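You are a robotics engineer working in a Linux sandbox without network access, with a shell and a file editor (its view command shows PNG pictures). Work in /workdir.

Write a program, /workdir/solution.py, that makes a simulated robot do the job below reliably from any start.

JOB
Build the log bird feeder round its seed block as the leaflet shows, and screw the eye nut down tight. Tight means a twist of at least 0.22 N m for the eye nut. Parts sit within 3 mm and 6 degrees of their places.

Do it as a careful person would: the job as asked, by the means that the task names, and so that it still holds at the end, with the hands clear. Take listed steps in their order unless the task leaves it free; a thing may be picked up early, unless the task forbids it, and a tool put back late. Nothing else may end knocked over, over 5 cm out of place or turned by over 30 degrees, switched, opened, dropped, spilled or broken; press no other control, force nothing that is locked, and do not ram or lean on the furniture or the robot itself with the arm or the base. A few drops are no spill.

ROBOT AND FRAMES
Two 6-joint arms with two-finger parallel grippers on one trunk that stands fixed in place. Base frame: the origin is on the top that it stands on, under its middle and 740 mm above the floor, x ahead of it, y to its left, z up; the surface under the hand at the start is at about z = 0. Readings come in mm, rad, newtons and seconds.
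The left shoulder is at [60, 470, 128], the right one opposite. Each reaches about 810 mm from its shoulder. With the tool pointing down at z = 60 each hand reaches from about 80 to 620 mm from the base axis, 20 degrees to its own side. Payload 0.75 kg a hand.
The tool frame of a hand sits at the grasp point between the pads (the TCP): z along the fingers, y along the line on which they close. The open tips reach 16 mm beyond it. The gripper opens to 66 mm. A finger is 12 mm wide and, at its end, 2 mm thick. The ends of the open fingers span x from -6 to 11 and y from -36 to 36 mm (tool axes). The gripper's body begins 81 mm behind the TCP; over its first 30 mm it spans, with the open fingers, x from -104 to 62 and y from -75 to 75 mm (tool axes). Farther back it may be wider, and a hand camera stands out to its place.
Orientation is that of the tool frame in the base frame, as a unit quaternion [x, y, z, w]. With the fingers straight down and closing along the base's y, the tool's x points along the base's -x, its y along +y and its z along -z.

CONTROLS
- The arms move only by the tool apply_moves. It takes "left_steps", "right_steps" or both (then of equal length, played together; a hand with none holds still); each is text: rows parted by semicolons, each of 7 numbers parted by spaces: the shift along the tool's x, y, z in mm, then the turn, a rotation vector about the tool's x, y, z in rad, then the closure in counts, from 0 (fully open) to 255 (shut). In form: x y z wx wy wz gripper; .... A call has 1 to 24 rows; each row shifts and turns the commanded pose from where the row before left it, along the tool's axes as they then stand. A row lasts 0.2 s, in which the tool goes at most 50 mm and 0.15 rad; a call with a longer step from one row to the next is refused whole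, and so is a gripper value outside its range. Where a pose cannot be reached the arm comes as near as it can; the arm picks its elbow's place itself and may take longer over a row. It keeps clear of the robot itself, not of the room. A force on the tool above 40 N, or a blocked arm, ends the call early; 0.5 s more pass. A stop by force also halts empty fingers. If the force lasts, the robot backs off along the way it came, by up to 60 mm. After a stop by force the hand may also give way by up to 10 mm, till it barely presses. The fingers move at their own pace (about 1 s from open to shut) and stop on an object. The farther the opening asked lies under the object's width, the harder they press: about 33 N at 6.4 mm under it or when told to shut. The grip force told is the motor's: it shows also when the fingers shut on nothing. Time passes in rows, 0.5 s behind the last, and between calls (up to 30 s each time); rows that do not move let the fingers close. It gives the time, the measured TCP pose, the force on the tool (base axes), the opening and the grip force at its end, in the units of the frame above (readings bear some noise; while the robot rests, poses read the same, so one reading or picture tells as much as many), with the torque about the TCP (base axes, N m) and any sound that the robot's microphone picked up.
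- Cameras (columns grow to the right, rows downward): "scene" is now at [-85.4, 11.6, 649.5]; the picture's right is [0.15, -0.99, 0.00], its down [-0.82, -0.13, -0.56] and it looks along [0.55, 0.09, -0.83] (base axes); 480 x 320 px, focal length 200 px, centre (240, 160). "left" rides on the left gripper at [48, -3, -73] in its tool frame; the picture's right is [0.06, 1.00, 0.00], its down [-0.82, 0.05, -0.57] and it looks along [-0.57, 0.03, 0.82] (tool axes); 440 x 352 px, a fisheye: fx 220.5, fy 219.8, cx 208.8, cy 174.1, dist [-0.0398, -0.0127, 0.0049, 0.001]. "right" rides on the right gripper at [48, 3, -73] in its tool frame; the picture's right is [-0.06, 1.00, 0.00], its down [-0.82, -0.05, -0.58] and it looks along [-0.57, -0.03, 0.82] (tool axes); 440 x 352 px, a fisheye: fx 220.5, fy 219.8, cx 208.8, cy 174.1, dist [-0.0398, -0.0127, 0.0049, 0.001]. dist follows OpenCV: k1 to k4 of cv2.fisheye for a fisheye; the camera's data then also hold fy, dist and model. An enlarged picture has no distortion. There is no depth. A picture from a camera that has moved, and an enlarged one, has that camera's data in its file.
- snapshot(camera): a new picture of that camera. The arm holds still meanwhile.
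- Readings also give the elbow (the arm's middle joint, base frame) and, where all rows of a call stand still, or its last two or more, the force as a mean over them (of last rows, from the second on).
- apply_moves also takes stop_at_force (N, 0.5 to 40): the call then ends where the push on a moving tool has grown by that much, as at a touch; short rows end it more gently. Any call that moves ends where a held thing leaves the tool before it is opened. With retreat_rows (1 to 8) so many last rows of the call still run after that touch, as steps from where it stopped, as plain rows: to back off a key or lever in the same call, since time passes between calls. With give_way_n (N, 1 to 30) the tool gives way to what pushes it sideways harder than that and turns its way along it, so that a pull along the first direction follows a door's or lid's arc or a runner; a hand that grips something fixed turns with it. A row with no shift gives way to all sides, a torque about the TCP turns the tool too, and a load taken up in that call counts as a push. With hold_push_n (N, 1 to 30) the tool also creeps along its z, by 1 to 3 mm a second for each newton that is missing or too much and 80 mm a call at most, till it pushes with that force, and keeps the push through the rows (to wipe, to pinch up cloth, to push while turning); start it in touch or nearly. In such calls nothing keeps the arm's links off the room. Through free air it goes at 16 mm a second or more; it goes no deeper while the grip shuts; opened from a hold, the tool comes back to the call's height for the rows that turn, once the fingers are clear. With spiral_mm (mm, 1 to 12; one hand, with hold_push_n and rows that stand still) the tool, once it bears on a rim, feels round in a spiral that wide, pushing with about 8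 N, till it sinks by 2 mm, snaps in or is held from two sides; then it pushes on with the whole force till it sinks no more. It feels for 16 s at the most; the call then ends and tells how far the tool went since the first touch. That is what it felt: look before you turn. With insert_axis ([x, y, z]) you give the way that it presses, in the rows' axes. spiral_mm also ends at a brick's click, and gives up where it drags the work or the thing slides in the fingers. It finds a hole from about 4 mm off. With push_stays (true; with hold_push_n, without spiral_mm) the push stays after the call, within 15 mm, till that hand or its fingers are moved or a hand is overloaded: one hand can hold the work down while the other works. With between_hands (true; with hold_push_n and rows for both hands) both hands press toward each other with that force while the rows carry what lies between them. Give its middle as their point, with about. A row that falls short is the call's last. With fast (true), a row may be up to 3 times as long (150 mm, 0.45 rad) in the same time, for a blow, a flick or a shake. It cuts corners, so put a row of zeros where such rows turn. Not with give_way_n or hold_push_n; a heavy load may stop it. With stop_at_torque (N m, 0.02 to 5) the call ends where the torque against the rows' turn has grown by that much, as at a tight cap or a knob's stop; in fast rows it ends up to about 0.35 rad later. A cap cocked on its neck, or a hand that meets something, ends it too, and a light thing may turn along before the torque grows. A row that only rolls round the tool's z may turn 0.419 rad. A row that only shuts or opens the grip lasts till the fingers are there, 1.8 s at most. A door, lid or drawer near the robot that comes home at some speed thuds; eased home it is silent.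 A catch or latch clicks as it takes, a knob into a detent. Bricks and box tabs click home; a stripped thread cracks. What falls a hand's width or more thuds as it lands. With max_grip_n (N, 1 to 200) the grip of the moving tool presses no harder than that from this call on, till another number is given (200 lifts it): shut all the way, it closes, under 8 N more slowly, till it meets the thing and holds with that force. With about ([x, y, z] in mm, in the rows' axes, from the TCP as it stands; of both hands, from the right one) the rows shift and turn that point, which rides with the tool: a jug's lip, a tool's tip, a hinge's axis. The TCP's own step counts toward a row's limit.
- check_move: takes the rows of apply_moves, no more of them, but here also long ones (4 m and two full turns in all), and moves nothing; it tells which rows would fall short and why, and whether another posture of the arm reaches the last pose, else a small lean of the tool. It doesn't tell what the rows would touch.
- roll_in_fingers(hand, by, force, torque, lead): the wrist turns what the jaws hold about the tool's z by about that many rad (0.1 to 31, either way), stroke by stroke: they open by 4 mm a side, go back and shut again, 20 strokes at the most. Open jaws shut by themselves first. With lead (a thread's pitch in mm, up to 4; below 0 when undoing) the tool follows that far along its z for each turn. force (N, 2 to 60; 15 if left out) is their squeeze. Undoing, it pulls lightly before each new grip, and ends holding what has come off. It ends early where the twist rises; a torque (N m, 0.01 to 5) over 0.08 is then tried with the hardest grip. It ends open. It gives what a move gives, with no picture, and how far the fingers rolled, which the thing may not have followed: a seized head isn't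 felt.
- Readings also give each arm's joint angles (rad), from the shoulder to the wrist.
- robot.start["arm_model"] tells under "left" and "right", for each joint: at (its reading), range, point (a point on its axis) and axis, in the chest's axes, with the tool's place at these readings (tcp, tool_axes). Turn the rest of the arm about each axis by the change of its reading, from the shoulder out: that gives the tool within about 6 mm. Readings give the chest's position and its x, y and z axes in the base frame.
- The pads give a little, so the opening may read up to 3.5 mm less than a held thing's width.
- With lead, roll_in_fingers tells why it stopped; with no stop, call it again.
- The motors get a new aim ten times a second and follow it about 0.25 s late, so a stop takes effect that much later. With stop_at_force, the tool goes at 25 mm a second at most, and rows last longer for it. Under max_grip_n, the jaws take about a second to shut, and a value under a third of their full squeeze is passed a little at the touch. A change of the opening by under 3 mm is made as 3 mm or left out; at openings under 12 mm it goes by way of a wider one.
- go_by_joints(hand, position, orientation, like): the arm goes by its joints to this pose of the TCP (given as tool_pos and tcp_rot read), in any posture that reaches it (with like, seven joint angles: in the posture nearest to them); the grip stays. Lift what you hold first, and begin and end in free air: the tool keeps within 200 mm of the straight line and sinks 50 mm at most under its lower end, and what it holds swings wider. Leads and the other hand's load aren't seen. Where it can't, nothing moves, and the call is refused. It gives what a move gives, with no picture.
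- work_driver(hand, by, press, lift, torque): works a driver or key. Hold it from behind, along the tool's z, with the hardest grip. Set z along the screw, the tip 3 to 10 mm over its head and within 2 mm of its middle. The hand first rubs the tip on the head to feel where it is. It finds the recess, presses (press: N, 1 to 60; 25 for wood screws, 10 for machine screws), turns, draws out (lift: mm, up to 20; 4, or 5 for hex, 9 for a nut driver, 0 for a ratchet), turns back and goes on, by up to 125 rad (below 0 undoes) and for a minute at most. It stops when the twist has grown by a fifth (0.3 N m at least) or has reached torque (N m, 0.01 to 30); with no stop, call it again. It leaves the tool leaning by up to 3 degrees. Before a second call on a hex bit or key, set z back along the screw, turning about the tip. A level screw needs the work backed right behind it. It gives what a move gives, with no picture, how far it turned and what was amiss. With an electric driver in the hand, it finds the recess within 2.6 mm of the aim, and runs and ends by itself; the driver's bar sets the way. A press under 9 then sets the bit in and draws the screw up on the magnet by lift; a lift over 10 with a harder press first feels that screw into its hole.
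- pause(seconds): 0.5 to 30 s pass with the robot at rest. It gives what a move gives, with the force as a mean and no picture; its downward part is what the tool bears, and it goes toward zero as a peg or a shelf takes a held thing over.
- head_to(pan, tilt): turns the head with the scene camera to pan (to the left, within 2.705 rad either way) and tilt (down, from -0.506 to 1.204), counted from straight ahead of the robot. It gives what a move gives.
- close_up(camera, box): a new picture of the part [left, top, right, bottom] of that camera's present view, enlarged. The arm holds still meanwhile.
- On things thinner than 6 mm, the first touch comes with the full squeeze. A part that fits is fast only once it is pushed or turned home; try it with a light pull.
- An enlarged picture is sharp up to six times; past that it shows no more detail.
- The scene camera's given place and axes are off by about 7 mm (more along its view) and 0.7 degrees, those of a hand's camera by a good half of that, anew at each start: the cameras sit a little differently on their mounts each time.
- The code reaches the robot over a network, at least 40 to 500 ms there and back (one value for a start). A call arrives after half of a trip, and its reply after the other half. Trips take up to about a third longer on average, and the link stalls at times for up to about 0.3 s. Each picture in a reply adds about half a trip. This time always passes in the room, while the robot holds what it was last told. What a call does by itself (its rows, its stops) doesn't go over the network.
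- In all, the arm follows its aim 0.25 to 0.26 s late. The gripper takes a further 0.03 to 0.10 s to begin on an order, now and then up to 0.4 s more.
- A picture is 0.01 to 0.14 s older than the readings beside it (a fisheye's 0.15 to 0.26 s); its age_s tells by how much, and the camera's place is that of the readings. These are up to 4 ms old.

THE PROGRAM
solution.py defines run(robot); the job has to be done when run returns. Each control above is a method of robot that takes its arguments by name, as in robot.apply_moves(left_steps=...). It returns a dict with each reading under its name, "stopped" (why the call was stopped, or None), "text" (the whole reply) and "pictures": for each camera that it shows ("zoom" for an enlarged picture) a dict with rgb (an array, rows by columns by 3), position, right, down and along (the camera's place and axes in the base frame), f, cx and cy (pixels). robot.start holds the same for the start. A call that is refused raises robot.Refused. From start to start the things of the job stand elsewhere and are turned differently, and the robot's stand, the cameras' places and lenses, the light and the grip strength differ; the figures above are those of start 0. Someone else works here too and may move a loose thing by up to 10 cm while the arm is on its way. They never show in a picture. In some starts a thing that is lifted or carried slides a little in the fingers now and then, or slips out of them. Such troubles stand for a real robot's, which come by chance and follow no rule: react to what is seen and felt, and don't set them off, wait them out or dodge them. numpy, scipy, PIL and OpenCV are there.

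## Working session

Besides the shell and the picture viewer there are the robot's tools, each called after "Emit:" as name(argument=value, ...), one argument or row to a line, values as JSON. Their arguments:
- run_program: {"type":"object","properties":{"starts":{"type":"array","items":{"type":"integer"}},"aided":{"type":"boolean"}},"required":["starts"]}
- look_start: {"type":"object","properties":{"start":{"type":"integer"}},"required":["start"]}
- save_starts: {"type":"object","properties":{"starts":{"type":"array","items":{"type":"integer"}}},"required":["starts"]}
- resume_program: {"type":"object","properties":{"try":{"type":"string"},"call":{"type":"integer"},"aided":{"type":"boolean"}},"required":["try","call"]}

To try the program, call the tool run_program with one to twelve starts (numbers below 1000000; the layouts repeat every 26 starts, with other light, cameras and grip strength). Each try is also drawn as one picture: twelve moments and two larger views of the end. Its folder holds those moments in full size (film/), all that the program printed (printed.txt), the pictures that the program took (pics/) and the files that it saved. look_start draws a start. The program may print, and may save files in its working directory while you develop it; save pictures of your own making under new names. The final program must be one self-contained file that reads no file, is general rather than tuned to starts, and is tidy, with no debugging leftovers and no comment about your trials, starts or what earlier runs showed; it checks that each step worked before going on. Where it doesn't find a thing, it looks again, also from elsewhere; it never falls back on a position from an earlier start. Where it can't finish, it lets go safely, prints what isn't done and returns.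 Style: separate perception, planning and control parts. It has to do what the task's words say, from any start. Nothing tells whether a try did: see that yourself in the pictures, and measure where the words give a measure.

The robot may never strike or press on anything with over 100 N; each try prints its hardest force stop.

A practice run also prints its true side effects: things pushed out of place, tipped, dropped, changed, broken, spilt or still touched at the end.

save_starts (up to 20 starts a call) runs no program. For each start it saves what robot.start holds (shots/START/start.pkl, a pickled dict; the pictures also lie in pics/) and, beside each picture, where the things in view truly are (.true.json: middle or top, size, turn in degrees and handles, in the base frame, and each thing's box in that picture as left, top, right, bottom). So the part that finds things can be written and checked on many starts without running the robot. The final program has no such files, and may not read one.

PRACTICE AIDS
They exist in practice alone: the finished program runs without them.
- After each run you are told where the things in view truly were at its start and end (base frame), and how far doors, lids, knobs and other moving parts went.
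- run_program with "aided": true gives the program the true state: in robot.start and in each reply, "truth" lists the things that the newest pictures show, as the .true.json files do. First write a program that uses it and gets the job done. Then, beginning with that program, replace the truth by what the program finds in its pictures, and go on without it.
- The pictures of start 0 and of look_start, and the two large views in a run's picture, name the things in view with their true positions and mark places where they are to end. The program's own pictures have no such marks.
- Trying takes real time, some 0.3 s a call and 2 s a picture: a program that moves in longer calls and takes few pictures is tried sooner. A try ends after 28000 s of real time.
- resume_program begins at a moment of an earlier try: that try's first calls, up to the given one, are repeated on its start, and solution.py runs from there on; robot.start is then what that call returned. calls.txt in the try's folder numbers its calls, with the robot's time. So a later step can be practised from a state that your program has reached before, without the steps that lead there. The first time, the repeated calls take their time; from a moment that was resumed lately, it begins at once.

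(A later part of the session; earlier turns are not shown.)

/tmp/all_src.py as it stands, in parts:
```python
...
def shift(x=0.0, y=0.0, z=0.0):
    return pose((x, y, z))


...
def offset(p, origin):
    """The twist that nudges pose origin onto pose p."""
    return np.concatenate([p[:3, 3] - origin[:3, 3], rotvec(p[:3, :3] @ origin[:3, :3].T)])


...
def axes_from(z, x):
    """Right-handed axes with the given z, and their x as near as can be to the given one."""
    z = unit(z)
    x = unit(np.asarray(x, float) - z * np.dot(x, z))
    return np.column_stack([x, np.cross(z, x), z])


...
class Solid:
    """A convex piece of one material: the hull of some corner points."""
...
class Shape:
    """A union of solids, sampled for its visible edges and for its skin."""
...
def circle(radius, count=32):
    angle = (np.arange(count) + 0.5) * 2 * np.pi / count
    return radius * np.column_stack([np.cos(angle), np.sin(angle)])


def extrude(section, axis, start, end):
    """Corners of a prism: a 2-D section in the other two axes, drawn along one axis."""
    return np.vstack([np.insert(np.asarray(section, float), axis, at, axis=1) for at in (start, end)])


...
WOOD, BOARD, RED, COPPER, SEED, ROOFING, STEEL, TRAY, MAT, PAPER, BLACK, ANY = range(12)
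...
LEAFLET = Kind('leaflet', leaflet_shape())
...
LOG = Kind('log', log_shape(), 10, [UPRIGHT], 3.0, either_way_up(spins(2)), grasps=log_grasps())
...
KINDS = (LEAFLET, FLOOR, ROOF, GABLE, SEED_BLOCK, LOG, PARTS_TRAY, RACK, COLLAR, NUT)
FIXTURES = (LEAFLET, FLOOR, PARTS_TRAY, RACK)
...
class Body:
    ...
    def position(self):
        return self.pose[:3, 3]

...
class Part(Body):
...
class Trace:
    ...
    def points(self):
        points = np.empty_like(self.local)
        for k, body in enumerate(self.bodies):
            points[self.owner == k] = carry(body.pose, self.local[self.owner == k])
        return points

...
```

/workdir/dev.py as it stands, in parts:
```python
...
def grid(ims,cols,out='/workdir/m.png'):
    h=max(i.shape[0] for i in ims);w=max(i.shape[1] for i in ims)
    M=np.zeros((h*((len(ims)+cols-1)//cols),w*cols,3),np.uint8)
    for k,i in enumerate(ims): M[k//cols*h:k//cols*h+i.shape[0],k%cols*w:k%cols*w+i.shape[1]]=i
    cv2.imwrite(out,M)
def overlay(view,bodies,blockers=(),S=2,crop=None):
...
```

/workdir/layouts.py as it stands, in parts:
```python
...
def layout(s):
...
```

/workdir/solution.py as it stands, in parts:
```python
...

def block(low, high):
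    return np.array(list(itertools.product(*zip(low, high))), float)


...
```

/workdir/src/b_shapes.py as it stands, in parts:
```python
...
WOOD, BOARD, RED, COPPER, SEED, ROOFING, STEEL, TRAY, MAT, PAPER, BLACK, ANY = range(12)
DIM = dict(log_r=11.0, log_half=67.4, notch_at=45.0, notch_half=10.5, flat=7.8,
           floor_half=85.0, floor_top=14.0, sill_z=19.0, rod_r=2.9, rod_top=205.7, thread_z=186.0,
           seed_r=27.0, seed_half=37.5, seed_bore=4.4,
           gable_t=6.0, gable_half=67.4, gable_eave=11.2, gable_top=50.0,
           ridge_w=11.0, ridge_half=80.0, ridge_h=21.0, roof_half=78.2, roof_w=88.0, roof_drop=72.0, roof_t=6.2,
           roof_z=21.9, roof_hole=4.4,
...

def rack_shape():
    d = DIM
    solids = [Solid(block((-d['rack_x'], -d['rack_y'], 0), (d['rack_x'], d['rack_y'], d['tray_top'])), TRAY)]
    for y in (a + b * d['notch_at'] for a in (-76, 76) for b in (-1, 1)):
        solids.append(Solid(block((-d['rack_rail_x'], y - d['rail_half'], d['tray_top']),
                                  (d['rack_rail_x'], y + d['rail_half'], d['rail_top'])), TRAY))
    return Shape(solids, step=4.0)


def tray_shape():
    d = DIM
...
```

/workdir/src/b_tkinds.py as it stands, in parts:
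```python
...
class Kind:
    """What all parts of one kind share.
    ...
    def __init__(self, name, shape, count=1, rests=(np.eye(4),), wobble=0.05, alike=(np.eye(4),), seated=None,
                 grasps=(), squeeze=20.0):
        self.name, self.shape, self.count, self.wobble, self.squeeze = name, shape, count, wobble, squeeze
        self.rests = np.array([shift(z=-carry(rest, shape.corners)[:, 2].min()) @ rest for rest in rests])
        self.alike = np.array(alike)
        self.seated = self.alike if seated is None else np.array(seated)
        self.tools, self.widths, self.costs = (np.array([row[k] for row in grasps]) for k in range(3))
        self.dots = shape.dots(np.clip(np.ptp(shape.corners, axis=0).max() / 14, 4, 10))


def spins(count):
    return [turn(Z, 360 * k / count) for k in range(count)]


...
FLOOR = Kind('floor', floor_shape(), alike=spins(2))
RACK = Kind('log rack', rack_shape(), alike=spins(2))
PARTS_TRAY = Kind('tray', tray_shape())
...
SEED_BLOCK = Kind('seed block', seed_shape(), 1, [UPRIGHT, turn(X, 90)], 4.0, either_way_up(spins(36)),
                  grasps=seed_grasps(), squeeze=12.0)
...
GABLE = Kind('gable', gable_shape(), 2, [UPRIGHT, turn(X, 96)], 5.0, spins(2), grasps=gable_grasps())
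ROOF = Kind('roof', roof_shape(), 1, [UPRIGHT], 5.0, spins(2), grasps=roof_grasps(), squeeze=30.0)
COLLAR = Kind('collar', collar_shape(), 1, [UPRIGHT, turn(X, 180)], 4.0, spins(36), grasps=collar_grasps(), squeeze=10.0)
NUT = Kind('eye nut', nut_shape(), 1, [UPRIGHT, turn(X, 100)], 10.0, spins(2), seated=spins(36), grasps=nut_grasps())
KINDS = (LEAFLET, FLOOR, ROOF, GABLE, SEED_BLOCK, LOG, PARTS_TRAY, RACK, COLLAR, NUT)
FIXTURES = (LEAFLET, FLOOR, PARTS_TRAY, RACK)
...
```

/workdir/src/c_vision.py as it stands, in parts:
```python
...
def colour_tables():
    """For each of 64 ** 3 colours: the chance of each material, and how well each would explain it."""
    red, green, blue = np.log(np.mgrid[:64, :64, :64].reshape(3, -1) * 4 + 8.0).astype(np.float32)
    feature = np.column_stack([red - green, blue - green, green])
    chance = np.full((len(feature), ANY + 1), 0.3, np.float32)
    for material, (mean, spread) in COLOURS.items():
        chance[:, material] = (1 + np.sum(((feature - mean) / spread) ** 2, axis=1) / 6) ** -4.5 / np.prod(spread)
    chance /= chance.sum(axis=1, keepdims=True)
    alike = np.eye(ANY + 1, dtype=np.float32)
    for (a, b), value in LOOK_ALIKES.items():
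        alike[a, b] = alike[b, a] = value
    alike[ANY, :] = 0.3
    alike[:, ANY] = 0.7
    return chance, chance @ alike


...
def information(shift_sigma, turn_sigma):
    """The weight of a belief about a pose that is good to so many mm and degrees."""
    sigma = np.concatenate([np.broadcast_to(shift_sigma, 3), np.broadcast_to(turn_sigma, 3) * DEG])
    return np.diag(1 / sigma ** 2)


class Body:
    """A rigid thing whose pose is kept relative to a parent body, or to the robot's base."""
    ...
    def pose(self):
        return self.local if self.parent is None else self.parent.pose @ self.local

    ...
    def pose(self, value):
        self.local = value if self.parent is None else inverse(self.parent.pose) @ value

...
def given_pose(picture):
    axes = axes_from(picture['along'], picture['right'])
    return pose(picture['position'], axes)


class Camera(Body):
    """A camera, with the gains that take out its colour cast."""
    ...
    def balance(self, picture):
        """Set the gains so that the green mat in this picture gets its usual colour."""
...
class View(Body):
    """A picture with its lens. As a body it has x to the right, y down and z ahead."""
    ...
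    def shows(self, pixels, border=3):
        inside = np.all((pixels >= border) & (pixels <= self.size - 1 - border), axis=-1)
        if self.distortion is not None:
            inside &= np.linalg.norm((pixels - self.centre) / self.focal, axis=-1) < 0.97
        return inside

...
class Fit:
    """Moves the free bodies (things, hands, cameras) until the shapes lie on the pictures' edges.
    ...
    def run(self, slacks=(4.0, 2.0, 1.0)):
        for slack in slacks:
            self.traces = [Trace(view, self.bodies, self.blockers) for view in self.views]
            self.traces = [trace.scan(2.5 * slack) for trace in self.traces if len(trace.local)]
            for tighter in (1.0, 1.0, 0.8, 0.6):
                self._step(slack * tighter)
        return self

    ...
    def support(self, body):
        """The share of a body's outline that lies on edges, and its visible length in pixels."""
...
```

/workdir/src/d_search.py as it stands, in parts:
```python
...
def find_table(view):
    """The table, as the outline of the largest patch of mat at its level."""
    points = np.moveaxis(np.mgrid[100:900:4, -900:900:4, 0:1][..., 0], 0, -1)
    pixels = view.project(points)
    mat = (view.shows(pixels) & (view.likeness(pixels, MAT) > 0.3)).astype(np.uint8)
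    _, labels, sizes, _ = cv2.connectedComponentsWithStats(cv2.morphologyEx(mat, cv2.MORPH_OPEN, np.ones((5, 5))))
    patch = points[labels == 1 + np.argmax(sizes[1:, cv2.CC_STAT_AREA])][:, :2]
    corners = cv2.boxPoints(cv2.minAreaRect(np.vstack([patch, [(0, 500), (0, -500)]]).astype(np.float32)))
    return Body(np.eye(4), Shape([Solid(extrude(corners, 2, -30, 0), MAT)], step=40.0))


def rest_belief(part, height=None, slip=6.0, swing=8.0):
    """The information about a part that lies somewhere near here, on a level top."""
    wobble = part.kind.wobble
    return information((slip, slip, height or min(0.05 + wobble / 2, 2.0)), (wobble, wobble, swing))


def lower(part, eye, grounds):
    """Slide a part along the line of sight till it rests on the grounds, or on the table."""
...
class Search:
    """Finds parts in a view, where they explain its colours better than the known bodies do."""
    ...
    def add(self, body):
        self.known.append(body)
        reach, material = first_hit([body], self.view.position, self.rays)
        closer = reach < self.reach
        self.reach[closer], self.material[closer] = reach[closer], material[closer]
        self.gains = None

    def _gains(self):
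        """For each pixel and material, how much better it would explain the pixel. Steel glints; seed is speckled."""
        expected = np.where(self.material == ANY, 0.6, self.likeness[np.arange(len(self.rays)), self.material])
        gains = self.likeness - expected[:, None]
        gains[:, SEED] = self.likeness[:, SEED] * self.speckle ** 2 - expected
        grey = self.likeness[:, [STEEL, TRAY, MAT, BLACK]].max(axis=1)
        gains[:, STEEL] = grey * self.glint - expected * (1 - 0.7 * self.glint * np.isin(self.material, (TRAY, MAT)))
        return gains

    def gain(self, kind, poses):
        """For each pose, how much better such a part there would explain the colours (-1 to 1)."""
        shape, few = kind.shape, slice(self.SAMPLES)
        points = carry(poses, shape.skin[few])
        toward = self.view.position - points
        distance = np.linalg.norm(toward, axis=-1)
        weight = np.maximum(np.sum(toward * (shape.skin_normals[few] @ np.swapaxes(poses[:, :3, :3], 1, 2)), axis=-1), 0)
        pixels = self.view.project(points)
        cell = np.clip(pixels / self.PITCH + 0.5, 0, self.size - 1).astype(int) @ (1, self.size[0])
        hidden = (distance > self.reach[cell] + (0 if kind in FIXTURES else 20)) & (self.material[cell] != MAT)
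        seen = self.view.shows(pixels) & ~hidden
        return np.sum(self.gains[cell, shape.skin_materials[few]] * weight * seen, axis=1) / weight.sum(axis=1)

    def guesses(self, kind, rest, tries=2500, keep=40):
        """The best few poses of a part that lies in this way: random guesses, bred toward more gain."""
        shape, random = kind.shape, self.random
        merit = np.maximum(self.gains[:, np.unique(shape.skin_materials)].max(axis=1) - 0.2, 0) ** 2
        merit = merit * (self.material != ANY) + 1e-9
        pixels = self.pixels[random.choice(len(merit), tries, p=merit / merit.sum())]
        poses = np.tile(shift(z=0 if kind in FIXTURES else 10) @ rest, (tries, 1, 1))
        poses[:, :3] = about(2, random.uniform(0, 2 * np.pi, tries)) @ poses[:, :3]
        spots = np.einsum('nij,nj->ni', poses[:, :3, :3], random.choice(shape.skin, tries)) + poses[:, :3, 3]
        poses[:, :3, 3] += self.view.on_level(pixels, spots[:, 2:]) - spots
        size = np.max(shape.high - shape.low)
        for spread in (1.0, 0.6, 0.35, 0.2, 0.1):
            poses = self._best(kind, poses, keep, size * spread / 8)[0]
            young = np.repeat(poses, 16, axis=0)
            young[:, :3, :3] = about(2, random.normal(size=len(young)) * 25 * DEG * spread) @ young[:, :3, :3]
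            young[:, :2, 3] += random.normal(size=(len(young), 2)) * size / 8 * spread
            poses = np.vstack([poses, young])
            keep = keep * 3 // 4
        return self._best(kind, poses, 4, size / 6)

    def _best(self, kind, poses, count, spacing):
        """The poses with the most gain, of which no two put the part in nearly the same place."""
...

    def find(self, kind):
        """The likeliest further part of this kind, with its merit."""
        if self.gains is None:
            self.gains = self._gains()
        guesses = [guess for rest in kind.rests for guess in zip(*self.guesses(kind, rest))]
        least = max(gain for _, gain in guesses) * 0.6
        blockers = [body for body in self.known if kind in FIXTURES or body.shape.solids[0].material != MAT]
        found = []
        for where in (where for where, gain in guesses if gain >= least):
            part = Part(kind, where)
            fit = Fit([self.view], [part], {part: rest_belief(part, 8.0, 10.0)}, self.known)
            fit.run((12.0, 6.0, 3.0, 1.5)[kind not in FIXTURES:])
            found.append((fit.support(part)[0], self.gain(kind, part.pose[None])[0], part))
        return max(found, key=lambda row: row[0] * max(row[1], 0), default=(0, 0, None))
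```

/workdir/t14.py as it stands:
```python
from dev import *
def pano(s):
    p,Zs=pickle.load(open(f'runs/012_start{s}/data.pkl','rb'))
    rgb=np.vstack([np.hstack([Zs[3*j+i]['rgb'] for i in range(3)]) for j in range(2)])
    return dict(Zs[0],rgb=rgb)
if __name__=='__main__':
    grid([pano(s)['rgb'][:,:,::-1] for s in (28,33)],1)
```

View /workdir/m.png

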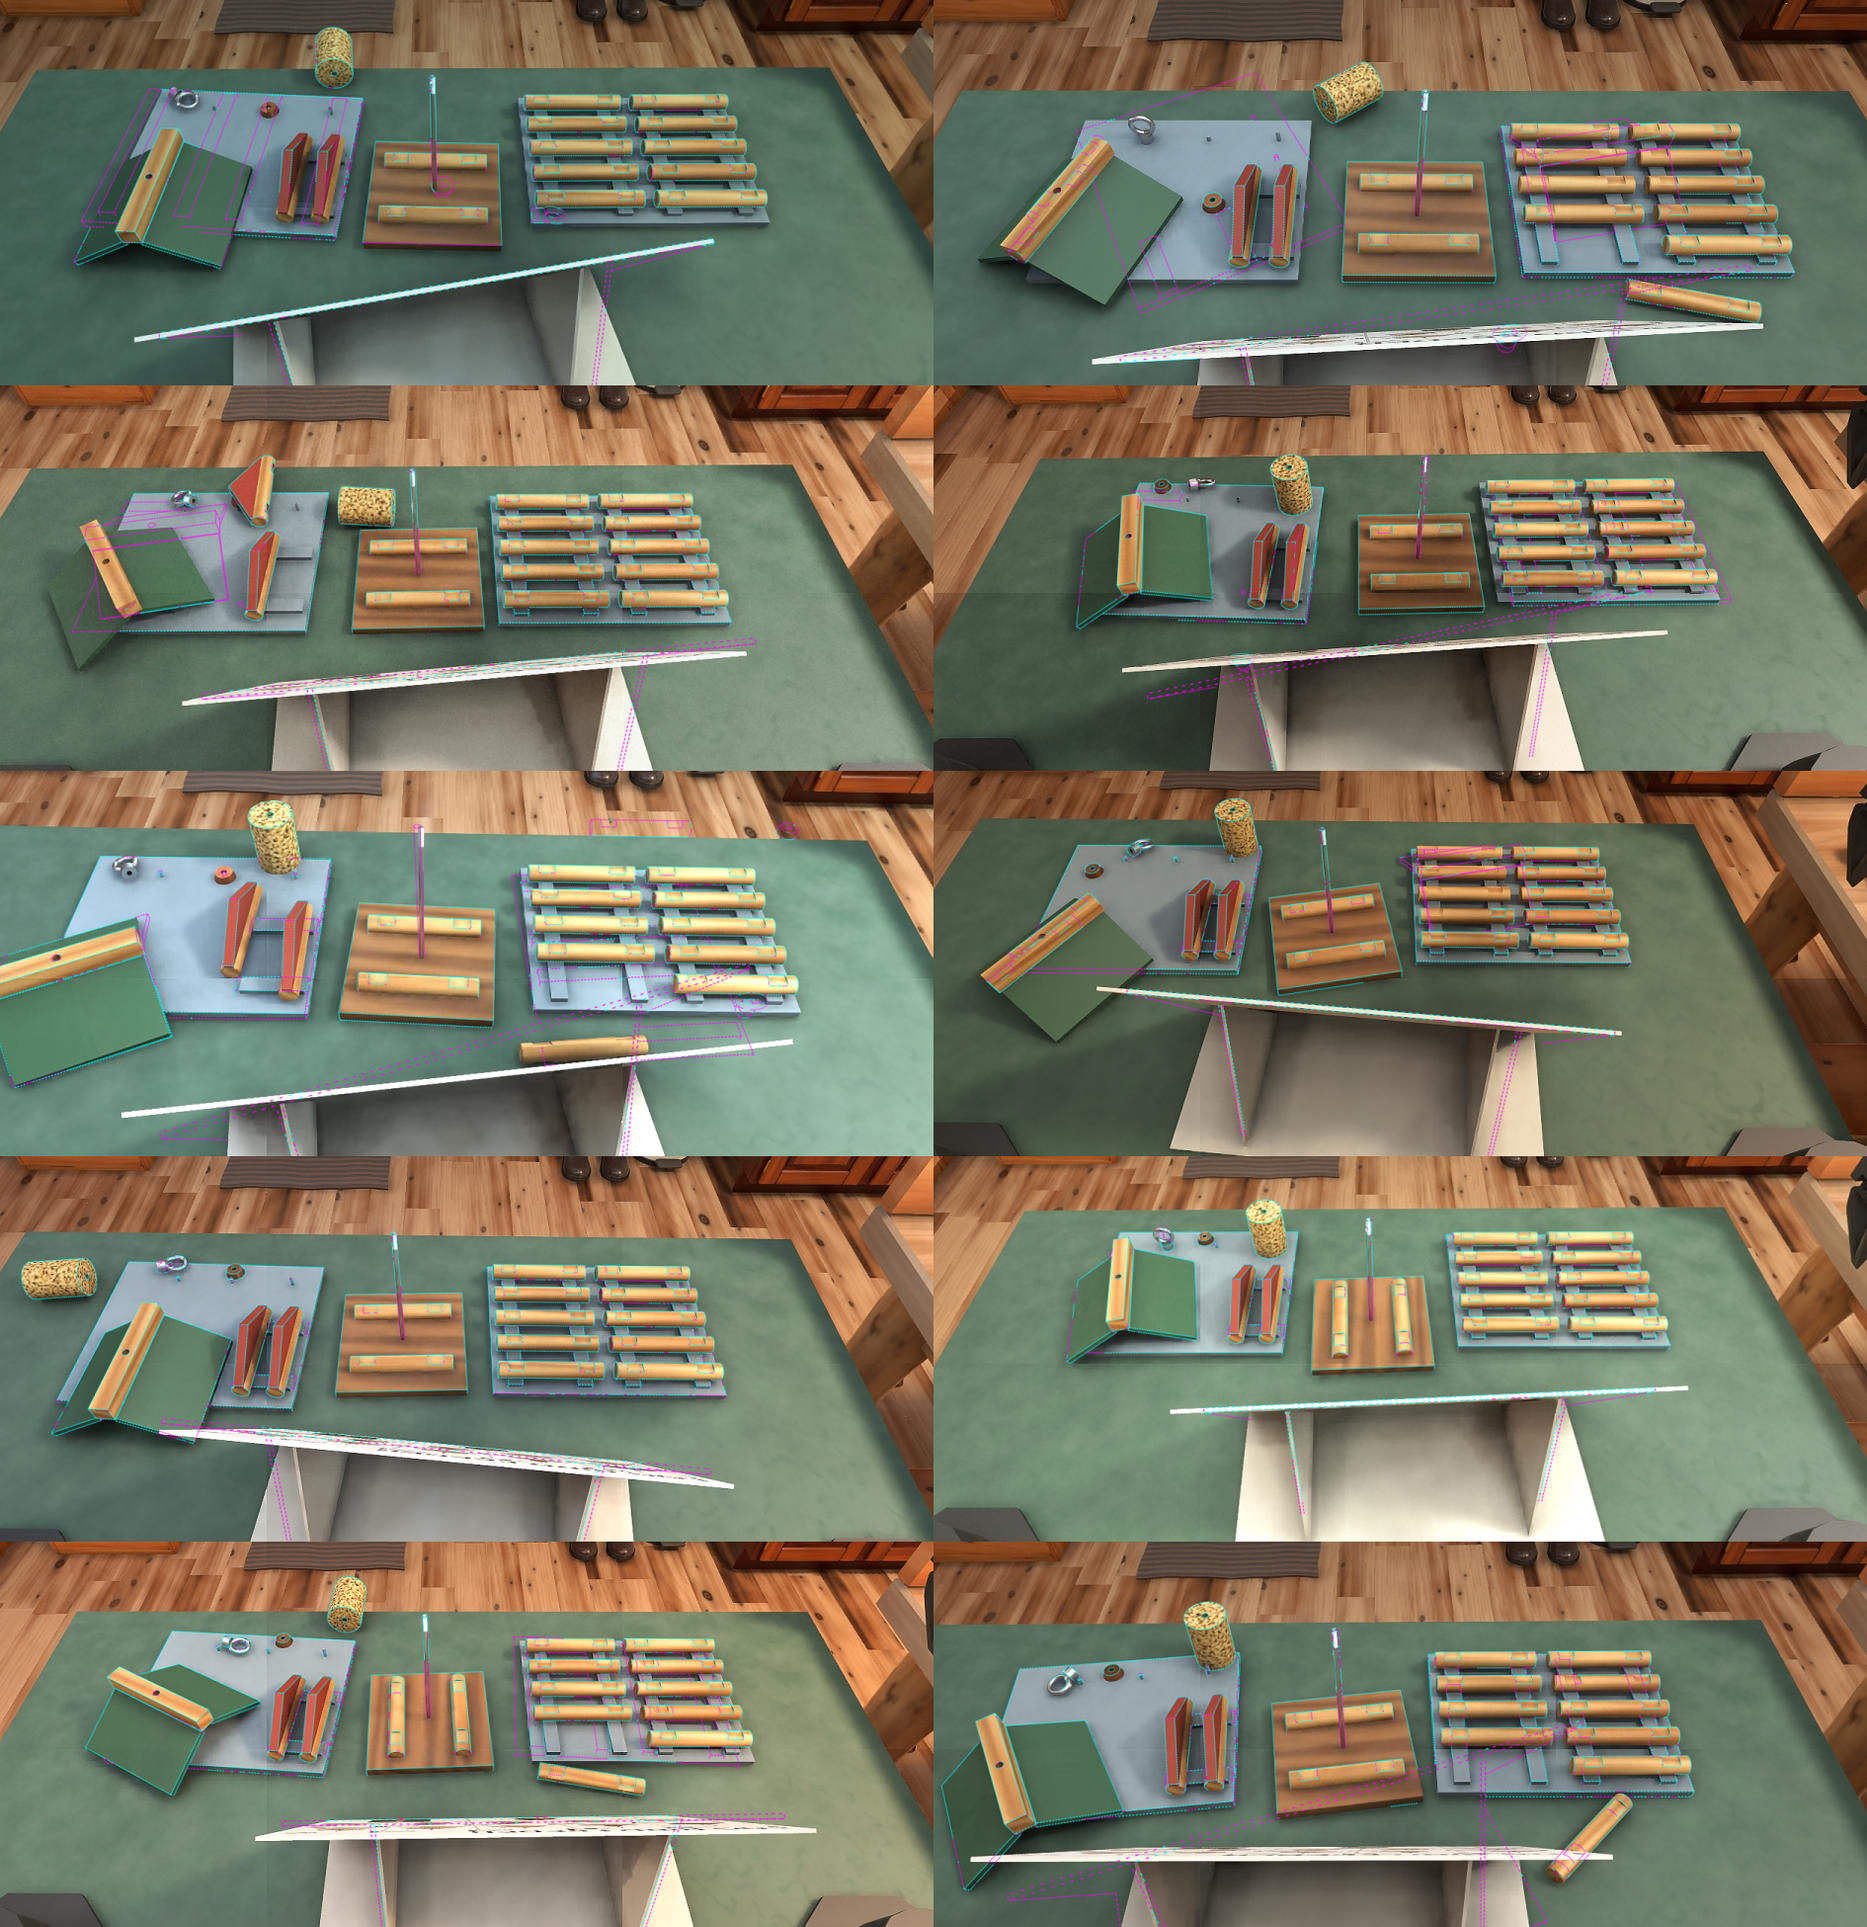

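```bash
cd /workdir && python3 - <<'E'
s=open('src/a_geometry.py').read()
s=s.replace('''def block(low, high):''','''class Backdrop(Shape):
    """A shape that hides nothing: it counts as lying behind all else."""

    def entry(self, eye, rays):
        reach, material = super().entry(eye, rays)
        return 2 * reach, material


def block(low, high):''')
open('src/a_geometry.py','w').write(s)
s=open('src/c_vision.py').read()
s=s.replace("    alike[ANY, :] = 0.3\n","    alike[MAT, ROOFING] = 0.85\n    alike[ANY, :] = 0.3\n")
open('src/c_vision.py','w').write(s)
s=open('src/d_search.py').read()
s=s.replace('''    corners = cv2.boxPoints(cv2.minAreaRect(np.vstack([patch, [(0, 500), (0, -500)]]).astype(np.float32)))
    return Body(np.eye(4), Shape([Solid(extrude(corners, 2, -30, 0), MAT)], step=40.0))''','''    corners = cv2.approxPolyDP(cv2.convexHull(patch.astype(np.float32)), 6, True)[:, 0]
    return Body(np.eye(4), Backdrop([Solid(extrude(corners, 2, -2, 0), MAT)], step=40.0))''')
s=s.replace('''        gains[:, STEEL] = grey * self.glint - expected * (1 - 0.7 * self.glint * np.isin(self.material, (TRAY, MAT)))
''','''        bare = np.isin(self.material, (TRAY, MAT, BOARD, ANY)).astype(np.uint8).reshape(self.size[::-1])
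        glint = self.glint * cv2.erode(bare, np.ones((7, 7))).ravel()
        gains[:, STEEL] = grey * glint - expected * (1 - 0.7 * glint)
''')
s=s.replace('''        hidden = (distance > self.reach[cell] + (0 if kind in FIXTURES else 20)) & (self.material[cell] != MAT)
        seen = self.view.shows(pixels) & ~hidden
''','''        seen = self.view.shows(pixels) & (distance < self.reach[cell] + (0 if kind in FIXTURES else 25))
''')
s=s.replace('''        blockers = [body for body in self.known if kind in FIXTURES or body.shape.solids[0].material != MAT]
''','')
open('src/d_search.py','w').write(s)
E
cat > t16.py <<'E'
from layouts import *
from t14 import pano
ims=[];keep={}
for s in map(int,sys.argv[1:]):
    t0=time.time();p=pano(s);cam=Camera(given_pose(p));cam.balance(p);v=View(p,cam);wide=View(pickle.load(open(f'runs/012_start{s}/data.pkl','rb'))[0],cam)
    TABLE=find_table(wide);B=[];T=layout(s%26);out=[]
    sup,g,leaf=Search(wide,[TABLE]).find(LEAFLET);B.append(leaf);out.append('leaf %.2f %.2f'%(sup,g))
    S=Search(v,[TABLE,leaf])
    for bar in (.7,.6,.45):
      for kind in KINDS:
        while sum(b.kind is kind for b in B)<kind.count:
            sup,g,part=S.find(kind)
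            if sup<bar or g<.1: out.append('(%s %.2f %.2f)'%(kind.name[:3],sup,g));break
            S.add(part);B.append(part)
            if kind is not LOG or sup<.7: out.append(kind.name[:3]+' %.2f %.2f'%(sup,g))
    for b in B: b.pose=pose(b.position,axes_from(Z,b.pose[:3,0])) if b.kind in FIXTURES else b.pose
    for b in sorted(B,key=lambda b:b.kind not in FIXTURES): lower(b,v.position,[g for g in B if g.kind in FIXTURES[1:] and b.kind not in FIXTURES])
    F=Fit([v,wide],B,{cam:information(7,.7),**{b:rest_belief(b) for b in B}},[TABLE]).run((4,2,1.5))
    print(s,'%.0fs'%(time.time()-t0),' | '.join(out),'\n   cam',offset(cam.pose,given_pose(p))*[1,1,1,57,57,57],np.array([F.support(b)[0] for b in B]))
    print('   ',' '.join('%s%s'%(b.kind.name[:3],(b.position-min([t.position for t in T if t.kind is b.kind],key=lambda x:np.linalg.norm(x-b.position),default=np.zeros(3))).round(0).astype(int).tolist()) for b in B).replace(', ',','))
    ims.append(overlay(v,B,[TABLE],S=1)[40:560,120:1380]);keep[s]=(cam.local,cam.gains,[(KINDS.index(b.kind),b.pose) for b in B])
pickle.dump(keep,open('found.pkl','wb'))
grid([cv2.resize(i,None,fx=.75,fy=.75,interpolation=cv2.INTER_AREA) for i in ims],2)
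E
python3 t16.py 28 33 31 35 37 40 43 47 50 51; cat dimfit.py | head -60
```

```text
28 9s leaf 0.71 0.85 | flo 0.87 0.82 | roo 0.89 0.45 | gab 0.88 0.57 | gab 0.95 0.60 | (see 0.22 0.24) | (tra 0.64 0.42) | (log 0.44 0.44) | col 0.97 0.65 | (eye 0.36 0.70) | see 0.85 0.26 | tra 0.65 0.42 | (log 0.47 0.16) | (eye 0.36 0.54) | log 0.48 0.16 | eye 0.69 0.65 
   cam [-11.77   0.55  15.2    0.02   0.05   0.  ] [0.49 0.87 0.85 0.85 0.91 0.97 0.92 0.88 0.89 0.83 0.77 0.89 0.9  0.9  0.79 0.91 0.94 0.67 0.49 0.69]
    lea[-1,34,0] flo[-5,3,0] roo[-8,4,2] gab[-7,3,1] gab[-6,3,1] log[-3,2,1] log[-5,4,1] log[-3,3,0] log[-3,2,0] log[-4,3,1] log[-5,4,2] log[-4,3,1] log[-3,2,0] log[-4,3,2] log[-4,3,1] col[-13,3,5] see[-8,4,2] tra[-5,2,0] log[-2,2,0] eye[618,401,22]
33 8s leaf 0.68 0.81 | flo 0.88 0.85 | roo 0.75 0.26 | gab 0.87 0.60 | gab 0.83 0.55 | see 0.94 0.43 | (tra 0.68 0.41) | (log 0.33 0.48) | col 0.99 0.75 | (eye 0.56 0.70) | tra 0.68 0.41 | (log 0.16 0.29) | (eye 0.22 0.66) | (log 0.18 0.26) | (eye 0.20 0.64) 
   cam [ 5.12 -1.    4.7   0.08  0.47  0.03] [0.48 0.87 0.82 0.84 0.86 0.95 0.97 0.78 0.92 0.9  0.92 0.78 0.85 0.82 0.87 0.83 0.99 0.69]
    lea[-8,-24,0] flo[4,-1,0] roo[3,2,1] gab[4,-1,0] gab[4,-1,0] see[3,-1,1] log[13,-12,-14] log[15,-8,-13] log[17,-8,-14] log[16,-11,-14] log[14,-8,-14] log[16,-7,-14] log[3,-3,0] log[15,-11,-14] log[15,-11,-14] log[14,-12,-14] col[4,0,-1] tra[4,-3,0]
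31 9s leaf 0.60 0.75 | flo 0.86 0.78 | roo 0.91 0.42 | gab 0.98 0.66 | gab 0.93 0.68 | see 0.94 0.71 | (tra 0.67 0.38) | (log 0.18 0.48) | (col 0.64 -0.41) | (eye 0.58 0.73) | tra 0.67 0.38 | log 0.67 0.18 | (col 0.57 -0.14) | eye 0.71 0.67 | (col 0.62 -0.50) 
   cam [ 1.01 -4.17 15.75  0.31  0.73  0.08] [0.49 0.87 0.89 0.96 0.93 0.96 0.94 0.92 0.91 0.96 0.88 0.79 0.87 0.84 0.76 0.78 0.67 0.6  0.71]
    lea[-8,-9,0] flo[-5,-10,0] roo[-8,-8,1] gab[-4,-7,-4] gab[-4,-47,-1] see[-8,-10,1] log[-5,-12,1] log[-6,-11,0] log[-6,-10,0] log[-5,-11,0] log[-5,-11,1] log[-6,-10,0] log[-5,-11,0] log[-5,-11,1] log[-6,-11,0] log[-6,-11,1] tra[-7,-55,0] log[-5,-11,0] eye[-13,-12,6]
35 8s leaf 0.77 0.48 | flo 0.81 0.66 | roo 0.87 0.43 | gab 0.91 0.63 | gab 0.82 0.57 | see 0.98 0.63 | (log 0.08 0.10) | (tra 0.66 0.34) | (log 0.44 0.29) | col 1.00 0.81 | (eye 0.45 0.75) | (log 0.13 0.08) | tra 0.67 0.34 | (log 0.27 0.05) | (eye 0.32 0.59) | (log 0.19 0.09) | (log 0.12 0.02) | (eye 0.35 0.66) 
   cam [ 4.92 -1.91 12.2   0.19  0.8   0.01] [0.58 0.79 0.82 0.86 0.78 0.99 0.72 0.81 0.87 0.71 0.78 1.   0.68]
    lea[-4,-15,0] flo[2,-2,0] roo[-2,4,1] gab[0,0,0] gab[0,1,0] see[0,0,0] log[13,-11,-12] log[14,-12,-13] log[16,-12,-13] log[14,14,-13] log[18,-11,-13] col[566,350,11] tra[-1,-2,0]
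37 8s leaf 0.73 0.81 | flo 0.75 0.77 | roo 0.90 0.56 | gab 0.95 0.65 | gab 0.93 0.63 | see 0.86 0.53 | (tra 0.59 0.46) | (log 0.13 0.53) | col 1.00 0.71 | (eye 0.55 0.70) | (tra 0.59 0.46) | (log 0.14 0.51) | (eye 0.54 0.70) | tra 0.59 0.46 | (log 0.32 0.16) | (eye 0.31 0.64) 
   cam [22.68 24.81  9.74 -1.55  1.61 -0.58] [0.57 0.8  0.88 0.95 0.91 0.86 0.9  0.85 0.85 0.74 0.85 0.81 0.83 0.81 0.75 0.88 0.98 0.69]
    lea[26,4,0] flo[10,14,0] roo[5,14,9] gab[7,15,4] gab[9,15,1] see[22,17,-13] log[20,5,-14] log[23,4,-14] log[22,3,-14] log[22,7,-13] log[19,-2,-14] log[20,-3,-14] log[21,-3,-14] log[22,-2,-14] log[23,-2,-14] log[7,12,2] col[4,12,6] tra[10,14,0]
40 5s leaf 0.74 0.63 | flo 0.86 0.35 | roo 0.93 0.30 | gab 0.95 0.65 | gab 0.88 0.63 | see 0.97 0.20 | (log 0.04 0.03) | tra 0.76 0.48 | (log 0.09 -0.02) | col 1.00 0.81 | (eye 0.69 0.67) | (log 0.80 0.05) | (log 0.09 -0.02) | eye 0.67 0.65 | (log 0.73 0.06) | (log 0.08 -0.03) 
   cam [11.4   5.85 29.13 -0.31  1.91 -0.5 ] [0.66 0.82 0.87 0.92 0.83 0.98 0.7  1.   0.69]
    lea[30,15,0] flo[9,6,0] roo[8,12,7] gab[10,8,0] gab[8,8,3] see[9,5,0] tra[11,7,0] col[576,450,10] eye[607,383,22]
43 7s leaf 0.60 0.82 | flo 0.87 0.83 | roo 0.89 0.36 | gab 0.96 0.64 | gab 0.88 0.62 | see 0.99 0.74 | tra 0.77 0.41 | (log 0.61 0.19) | col 1.00 0.76 | (eye 0.34 0.69) | log 0.62 0.18 | eye 0.70 0.69 
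   cam [-1.43  4.18 12.36 -0.22  0.46 -0.14] [0.45 0.87 0.86 0.94 0.85 0.99 0.96 0.94 0.96 0.85 0.83 0.76 0.94 0.86 0.82 0.73 0.81 1.   0.6  0.71]
    lea[-14,1,0] flo[-2,-3,0] roo[2,0,1] gab[-1,-3,0] gab[0,-2,0] see[3,-3,1] log[-8,-2,3] log[-5,-4,0] log[-5,-3,0] log[-5,-5,0] log[-7,-4,0] log[-8,-4,1] log[-5,-3,0] log[-7,-3,1] log[-5,-4,0] log[-7,-4,1] tra[0,-4,0] col[0,-4,-1] log[-5,-4,0] eye[554,428,21]
47 9s leaf 0.77 0.81 | flo 0.84 0.83 | roo 0.88 0.55 | gab 0.93 0.58 | gab 0.90 0.60 | see 0.97 0.62 | (tra 0.64 0.31) | (log 0.22 0.34) | col 1.00 0.68 | (eye 0.43 0.73) | tra 0.64 0.31 | (log 0.56 0.18) | (eye 0.46 0.57) | log 0.56 0.18 | eye 0.85 0.52 
   cam [13.51 -6.36 30.41  0.46  2.02  0.16] [0.61 0.83 0.83 0.89 0.86 0.98 0.92 0.93 0.71 0.81 0.89 0.83 0.82 0.78 0.83 0.77 0.93 0.49 0.58 0.84]
    lea[22,-29,0] flo[2,-3,0] roo[3,1,0] gab[1,-2,0] gab[0,-2,1] see[-1,-3,0] log[-1,-4,0] log[2,-5,1] log[1,-5,0] log[1,-6,1] log[0,-6,3] log[0,-5,1] log[1,-5,1] log[1,-4,0] log[1,-6,1] log[-1,-5,1] col[612,288,11] tra[2,-4,0] log[2,-5,0] eye[-2,-3,-1]
50 8s leaf 0.66 0.48 | flo 0.83 0.80 | roo 0.89 0.52 | gab 0.95 0.58 | gab 0.79 0.52 | (see 0.37 0.27) | (log 0.65 0.63) | (tra 0.66 0.36) | (log 0.22 0.20) | col 1.00 0.78 | (eye 0.53 0.74) | see 0.93 0.32 | log 0.64 0.62 | tra 0.67 0.36 | (log 0.39 0.19) | eye 0.77 0.67 | (log 0.42 0.20) 
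   cam [ 4.21 -4.49  2.72  0.32  0.34  0.08] [0.62 0.84 0.88 0.93 0.76 0.95 0.89 0.83 0.85 0.78 0.73 0.71 0.68 0.69 1.   0.95 0.66 0.68 0.74]
    lea[-15,-68,0] flo[7,-9,0] roo[9,-8,-1] gab[7,-9,-1] gab[7,-9,0] log[6,-9,0] log[15,-16,-14] log[18,-13,-15] log[17,-13,-14] log[21,-13,-15] log[17,-16,-14] log[19,-17,-14] log[18,-12,-14] log[18,-16,-14] col[8,-9,-1] see[7,-10,1] log[14,-18,-11] tra[8,-10,0] eye[569,346,22]
51 11s leaf 0.75 0.28 | (flo 0.31 0.42) | roo 0.86 0.23 | (gab 0.68 0.47) | (see 0.40 0.23) | (tra 0.40 0.25) | (log 0.56 0.22) | (col 0.29 0.41) | (eye 0.28 0.51) | flo 0.83 0.39 | (gab 0.13 -0.07) | (see 0.13 -0.02) | (tra 0.40 0.25) | (log 0.56 0.22) | (col 0.76 -0.43) | (eye 0.25 0.50) | (gab 0.06 0.00) | (see 0.14 -0.08) | (tra 0.40 0.21) | log 0.56 0.25 | (col 0.00 0.37) | eye 0.63 0.32 
   cam [14.28 -0.52  2.96 -0.14  0.98  0.05] [0.57 0.82 0.96 0.94 0.91 0.85 0.91 0.79 0.91 0.76 0.83 0.79 0.83 0.53 0.36]
    lea[-4,50,0] roo[2,-8,3] log[7,-16,3] log[7,-14,2] log[5,-13,4] log[8,-16,2] log[7,-14,1] log[6,-14,2] log[8,-16,2] log[4,-14,6] log[5,-15,5] log[8,-19,7] flo[7,-12,0] log[8,-14,0] eye[356,-231,27]
from dev import *
BUILD={k:globals()[k+'_shape'] for k in 'log gable floor seed roof collar nut rack tray leaflet palm'.split()}
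BUILD.update({'tip%d'%s:(lambda s=s:fingertip_shape(s)) for s in (1,-1)});BUILD.update({'root%d'%s:(lambda s=s:finger_root_shape(s)) for s in (1,-1)})
BUILD['table']=lambda:Shape([Solid(block((-100,-560,-20),(720,620,0)),MAT)],step=60.)
SH={k:f() for k,f in BUILD.items()}
def mk(k,T,parent=None):
    b=Body(T,SH[k],parent);b.kind=k;return b
def at(k,x,y,z,yaw): return mk(k,shift(x,y,z)@turn(Z,yaw))
def fingers(hand,opening):
    return [mk('tip%d'%s,shift(y=s*opening/2),hand) for s in (1,-1)],[mk('root%d'%s,shift(y=s*opening/2),hand) for s in (1,-1)]+[mk('palm',np.eye(4),hand)]
def dimstep(groups,free,names,slack,belief,sig=3.0):
    """groups: (view,bodies,blockers). One joint Gauss-Newton step over the free bodies and DIM[names]"""
    kinds={b.kind for g in groups for b in g[1]};der={}
    Shape._sample_skin,keep=(lambda *a:None),Shape._sample_skin
    for n in names:
        DIM[n]+=0.02
        for k in kinds:
            s=BUILD[k]();o=SH[k]
            if s.corners.shape==o.corners.shape and np.allclose(s.corners,o.corners) and s.points.shape==o.points.shape and np.allclose(s.points,o.points): continue
            f=lambda s:np.hstack([s.points,20*(s.normals[0]+s.normals[1])])
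            d,i=cKDTree(f(s)).query(f(o));D=s.points[i]-o.points;D-=o.tangents*np.sum(D*o.tangents,1)[:,None];D[np.linalg.norm(D,axis=1)>0.1]=0
            der[n,k]=D/0.02
        DIM[n]-=0.02
    Shape._sample_skin=keep
    trees={k:cKDTree(SH[k].points) for k in kinds}
    fl=list(free);N=6*len(fl)+len(names);A=np.zeros((N,N));g=np.zeros(N);res=[]
    for k,b in enumerate(fl):
        p=slice(6*k,6*k+6);A[p,p]+=free[b];g[p]+=free[b]@offset(belief[b] if b.parent is None else b.parent.pose@belief[b],b.pose)
    for j in range(len(names)): A[6*len(fl)+j,6*len(fl)+j]+=1/sig**2
    for v,B,bl in groups:
        tr=Trace(v,B,B+bl)
        if not len(tr.local): continue
        tr.scan(2.5*slack);P=tr.points();e,m=tr.match(P,slack);sl=tr.gradients(P);J=np.zeros((len(P),N))
        for k,b in enumerate(fl):
            sg=np.array([x.rides_on(b) for x in B],float)[tr.owner]-v.rides_on(b)
            if sg.any(): J[:,6*k:6*k+6]=sg[:,None]*np.hstack([sl,np.cross(P-b.position,sl)])
        for o,b in enumerate(B):
            w=tr.owner==o
            if not w.any(): continue
            i=trees[b.kind].query(tr.local[w])[1]
            for j,n in enumerate(names):
                if (n,b.kind) in der: J[w,6*len(fl)+j]=np.sum(der[n,b.kind][i]@b.pose[:3,:3].T*sl[w],1)
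        w=m*tr.span/16;c=np.flatnonzero(np.abs(J).sum(0));A[np.ix_(c,c)]+=J[:,c].T@(J[:,c]*w[:,None]);g[c]+=J[:,c].T@(w*e);res.append(np.sum(m*tr.span*tr.rim)/max(1,np.sum(tr.span*tr.rim)))
    C=np.linalg.inv(A);x=C@g
    for k,b in enumerate(fl): b.pose=nudge(b.pose,x[6*k:6*k+6])
    for j,n in enumerate(names): DIM[n]+=x[6*len(fl)+j]
    for k in BUILD:
        if k in kinds or k.startswith('root'): SH[k]=BUILD[k]()
    for v,B,bl in groups:
        for b in B+bl: b.shape=SH[b.kind]
    return np.array(res),dict(zip(names,np.sqrt(np.diag(C))[6*len(fl):]))
```

```bash
cd /workdir && python3 - <<'E'
s=open('src/b_shapes.py').read()
s=s.replace('''def rack_shape():
    d = DIM
''','''def rack_shape(loaded=False):
    d = DIM
''')
s=s.replace('''                                  (d['rack_rail_x'], y + d['rail_half'], d['rail_top'])), TRAY))
''','''                                  (d['rack_rail_x'], y + d['rail_half'], d['rail_top'])), TRAY))
    for x, y in itertools.product(range(-88, 89, 44), (-76, 76)) if loaded else ():
        log = extrude(circle(d['log_r'], 16) + (x, d['rail_top'] + d['flat']), 1, y - d['log_half'], y + d['log_half'])
        solids.append(Solid(log, WOOD))
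''')
open('src/b_shapes.py','w').write(s)
s=open('src/b_tkinds.py').read()
s=s.replace("RACK = Kind('log rack', rack_shape(), alike=spins(2))","RACK = Kind('log rack', rack_shape(), alike=spins(2), looks=rack_shape(loaded=True))")
s=s.replace('''                 grasps=(), squeeze=20.0):
''','''                 grasps=(), squeeze=20.0, looks=None):
''')
s=s.replace('''        self.rests = np''','''        self.looks = looks or shape
        self.rests = np''')
s=s.replace("KINDS = (LEAFLET, FLOOR, ROOF, GABLE, SEED_BLOCK, LOG, PARTS_TRAY, RACK, COLLAR, NUT)","KINDS = (LEAFLET, RACK, FLOOR, GABLE, ROOF, PARTS_TRAY, SEED_BLOCK, LOG, COLLAR, NUT)")
open('src/b_tkinds.py','w').write(s)
s=open('src/d_search.py').read()
s=s.replace('''the outline of the largest patch of mat at its level''','''the outline of the patches of mat at its level''')
s=s.replace('''    _, labels, sizes, _ = cv2.connectedComponentsWithStats(cv2.morphologyEx(mat, cv2.MORPH_OPEN, np.ones((5, 5))))
    patch = points[labels == 1 + np.argmax(sizes[1:, cv2.CC_STAT_AREA])][:, :2]
''','''    patch = points[cv2.morphologyEx(mat, cv2.MORPH_OPEN, np.ones((6, 6))) > 0][:, :2]
''')
s=s.replace("np.mgrid[100:900:4, -900:900:4, 0:1]","np.mgrid[0:800:4, -800:800:4, 0:1]")
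s=s.replace("shape, few = kind.shape,","shape, few = kind.looks,").replace("shape, random = kind.shape,","shape, random = kind.looks,")
s=s.replace("tries=2500, keep=40","tries=5000, keep=60").replace("self._best(kind, poses, 4, size / 6)","self._best(kind, poses, 6, size / 6)")
a=s.index("    def find(self, kind)")
s=s[:a]+'''    def find(self, kind):
        """The likeliest further part of this kind, and the share of its outline that the view bears out."""
        if self.gains is None:
            self.gains = self._gains()
        guesses = [guess for rest in kind.rests for guess in zip(*self.guesses(kind, rest))]
        guesses.sort(key=lambda guess: -guess[1])
        best, merit, support = None, 0.0, 0.0
        for where, gain in guesses:
            if gain < max(0.1, 0.6 * guesses[0][1]) or support > 0.85:
                break
            body = Body(where, kind.looks)
            fit = Fit([self.view], [body], {body: rest_belief(kind, 12.0, 10.0)}, self.known)
            fit.run((12.0, 6.0, 3.0, 1.5)[kind not in FIXTURES:])
            share, gain = fit.support(body)[0], self.gain(kind, body.pose[None])[0]
            if gain > 0.1 and share * gain ** 0.5 > merit:
                best, merit, support = Part(kind, body.pose), share * gain ** 0.5, share
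        return best, support
'''
s=s.replace("def rest_belief(part, height","def rest_belief(kind, height").replace("wobble = part.kind.wobble","wobble = kind.wobble")
s+='''

class World:
    """What is known of the things on the table."""

    def __init__(self, table):
        self.table, self.parts = table, []

    def of(self, *kinds):
        return [part for part in self.parts if part.kind in kinds]

    def lacks(self, kind):
        return len(self.of(kind)) < kind.count

    def discover(self, view, kinds, blockers, bar):
        """Add the lacking parts of these kinds that the view shows at least so clearly."""
        search = Search(view, [self.table, *self.parts, *blockers])
        search.random = np.random.default_rng(int(bar * 1000))
        found = []
        for kind in kinds:
            while self.lacks(kind):
                part, support = search.find(kind)
                if support < bar * kind.clear:
                    print('   (%s %.2f)' % (kind.name, support), end='')
                    break
                lower(part, view.position, [] if kind in FIXTURES else self.of(FLOOR, RACK, PARTS_TRAY))
                search.add(part)
                self.parts.append(part)
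                found.append(part)
        return found
'''
open('src/d_search.py','w').write(s)
s=open('src/b_tkinds.py').read()
s=s.replace("        self.looks = looks or shape\n","        self.looks, self.clear = looks or shape, 1.0\n")
open('src/b_tkinds.py','w').write(s)
E
cat > t16.py <<'E'
from layouts import *
from t14 import pano
ims=[];keep={}
for s in map(int,sys.argv[1:]):
    t0=time.time();p=pano(s);cam=Camera(given_pose(p));cam.balance(p);v=View(p,cam);wide=View(pickle.load(open(f'runs/012_start{s}/data.pkl','rb'))[0],cam)
    W=World(find_table(wide));T=layout(s%26);print(s,end='')
    S=Search(v,[W.table]);B=[]
    for k in (RACK,FLOOR):
        b,sup=S.find(k);b=Body(b.pose,k.looks);b.kind=k;S.add(b);B.append(b);print(' %.2f'%sup,end='')
    lev=Body(np.eye(4));old=[b.pose for b in B]
    # bring the camera's height into line
    dz=np.mean([b.position[2] for b in B]);d=cam.pose[:3,2]*dz/-cam.pose[2,2];cam.pose=shift(*d)@cam.pose
    for b in B: b.pose=shift(*d)@b.pose;lower(b,v.position,[])
    Fit([v],B,{cam:information(12,.7),**{b:rest_belief(b.kind) for b in B}},[W.table]).run((4,2,1.5))
    W.table=find_table(wide);W.parts=[Part(b.kind,b.pose) for b in B]
    W.discover(wide,[LEAFLET],[],.4)
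    for bar in (.7,.6,.5): W.discover(v,KINDS,[],bar)
    B=W.parts
    for b in B: lower(b,v.position,[] if b.kind in FIXTURES else W.of(FLOOR,RACK,PARTS_TRAY))
    F=Fit([v],B,{cam:information(7,.7),**{b:rest_belief(b.kind,height=10 if b.kind is LEAFLET else None) for b in B}},[W.table]).run((4,2,1.5))
    print(' %.0fs'%(time.time()-t0),len(B),'\n   cam',(offset(cam.pose,given_pose(p))*[1,1,1,57,57,57]).round(1),' '.join('%s%.0f'%(b.kind.name[0],100*F.support(b)[0]) for b in B))
    ims.append(overlay(v,B,[W.table],S=1)[40:560,120:1380]);keep[s]=(cam.local,cam.gains,[(KINDS.index(b.kind),b.pose) for b in B])
pickle.dump(keep,open('found.pkl','wb'))
grid([cv2.resize(i,None,fx=.62,fy=.62,interpolation=cv2.INTER_AREA) for i in ims],2)
E
python3 t16.py 28 33 31 35 37 40 43 47 50 51
```

```text
28 0.84 0.87   (tray 0.68)   (eye nut 0.61) 14s 20 
   cam [-4.4 -0.6 26.9  0.1  0.9 -0. ] l50 f86 l54 g93 g89 r82 s93 l97 l94 l98 l89 l90 l84 l79 l97 l94 l92 c85 t67 e69
33 0.76 0.87   (tray 0.66)   (eye nut 0.54)   (eye nut 0.59) 15s 20 
   cam [ 2.1  0.3  0.4  0.1  0.1 -0.1] l56 f88 l30 g89 g88 r81 s94 l97 l96 l94 l93 l84 l79 l87 l83 l96 l85 c100 t67 e60
31 0.84 0.86   (tray 0.66)   (collar 0.18)   (eye nut 0.56)   (collar 0.00)   (collar 0.00) 16s 19 
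   cam [-4.9 -1.   8.8  0.3  0.1 -0.1] l66 f88 l44 g93 g98 r89 s95 l95 l96 l96 l95 l79 l85 l85 l91 l87 l78 t67 e70
35 0.77 0.81   (tray 0.60)   (eye nut 0.47)   (eye nut 0.55) 14s 20 
   cam [ 5.  -5.9 -2.4  0.7  0.1 -0.2] l62 f88 l63 g91 g82 r83 s98 l88 l89 l76 l93 l77 l82 l73 l67 l84 l71 c79 t67 e61
37 0.71 0.75   (tray 0.63)   (eye nut 0.53) 13s 20 
   cam [ 14.   11.4 -10.1  -1.2   0.4   0.1] l54 f89 l57 g95 g94 r89 s86 l96 l93 l98 l85 l94 l89 l93 l91 l84 l87 c100 t71 e66
40 0.79 0.86   (tray 0.68)   (log 0.69)   (eye nut 0.57) 15s 20 
   cam [ 8.2  3.8 13.9 -0.3  1.1 -0. ] l67 f86 l69 g95 g88 r91 s88 l97 l79 l80 l91 l76 l92 l76 l85 l75 c100 t76 l70 e80
43 0.84 0.87 13s 20 
   cam [-7.8  3.7  6.6 -0.3 -0.1 -0.1] l62 f87 l42 g96 g88 r86 t81 s99 l97 l87 l97 l78 l97 l85 l85 l95 l87 l76 c100 e71
47 0.81 0.83   (tray 0.63)   (eye nut 0.43)   (eye nut 0.53) 15s 20 
   cam [ 4.6 -4.8 20.   0.6  1.1 -0.1] l65 f87 l68 g93 g90 r83 s86 l96 l97 l81 l86 l76 l85 l95 l85 l88 l78 c100 t64 e85
50 0.64 0.83   (tray 0.68)   (eye nut 0.55)   (tray 0.56)   (eye nut 0.55) 17s 20 
   cam [-6.1 -0.2 -4.2  0.1 -0.5 -0.1] l42 f83 l48 g95 g80 r89 s96 l95 l94 l85 l81 l76 l71 l80 l72 l67 l70 c89 t70 e77
51 0.78 0.82   (tray 0.59)   (eye nut 0.61) 15s 20 
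   cam [  9.6  -2.7 -10.9   0.4   0.   -0.1] l69 f86 l40 g91 g87 r83 s97 l97 l95 l98 l90 l82 l92 l81 l89 l78 l79 c100 t65 e76
```

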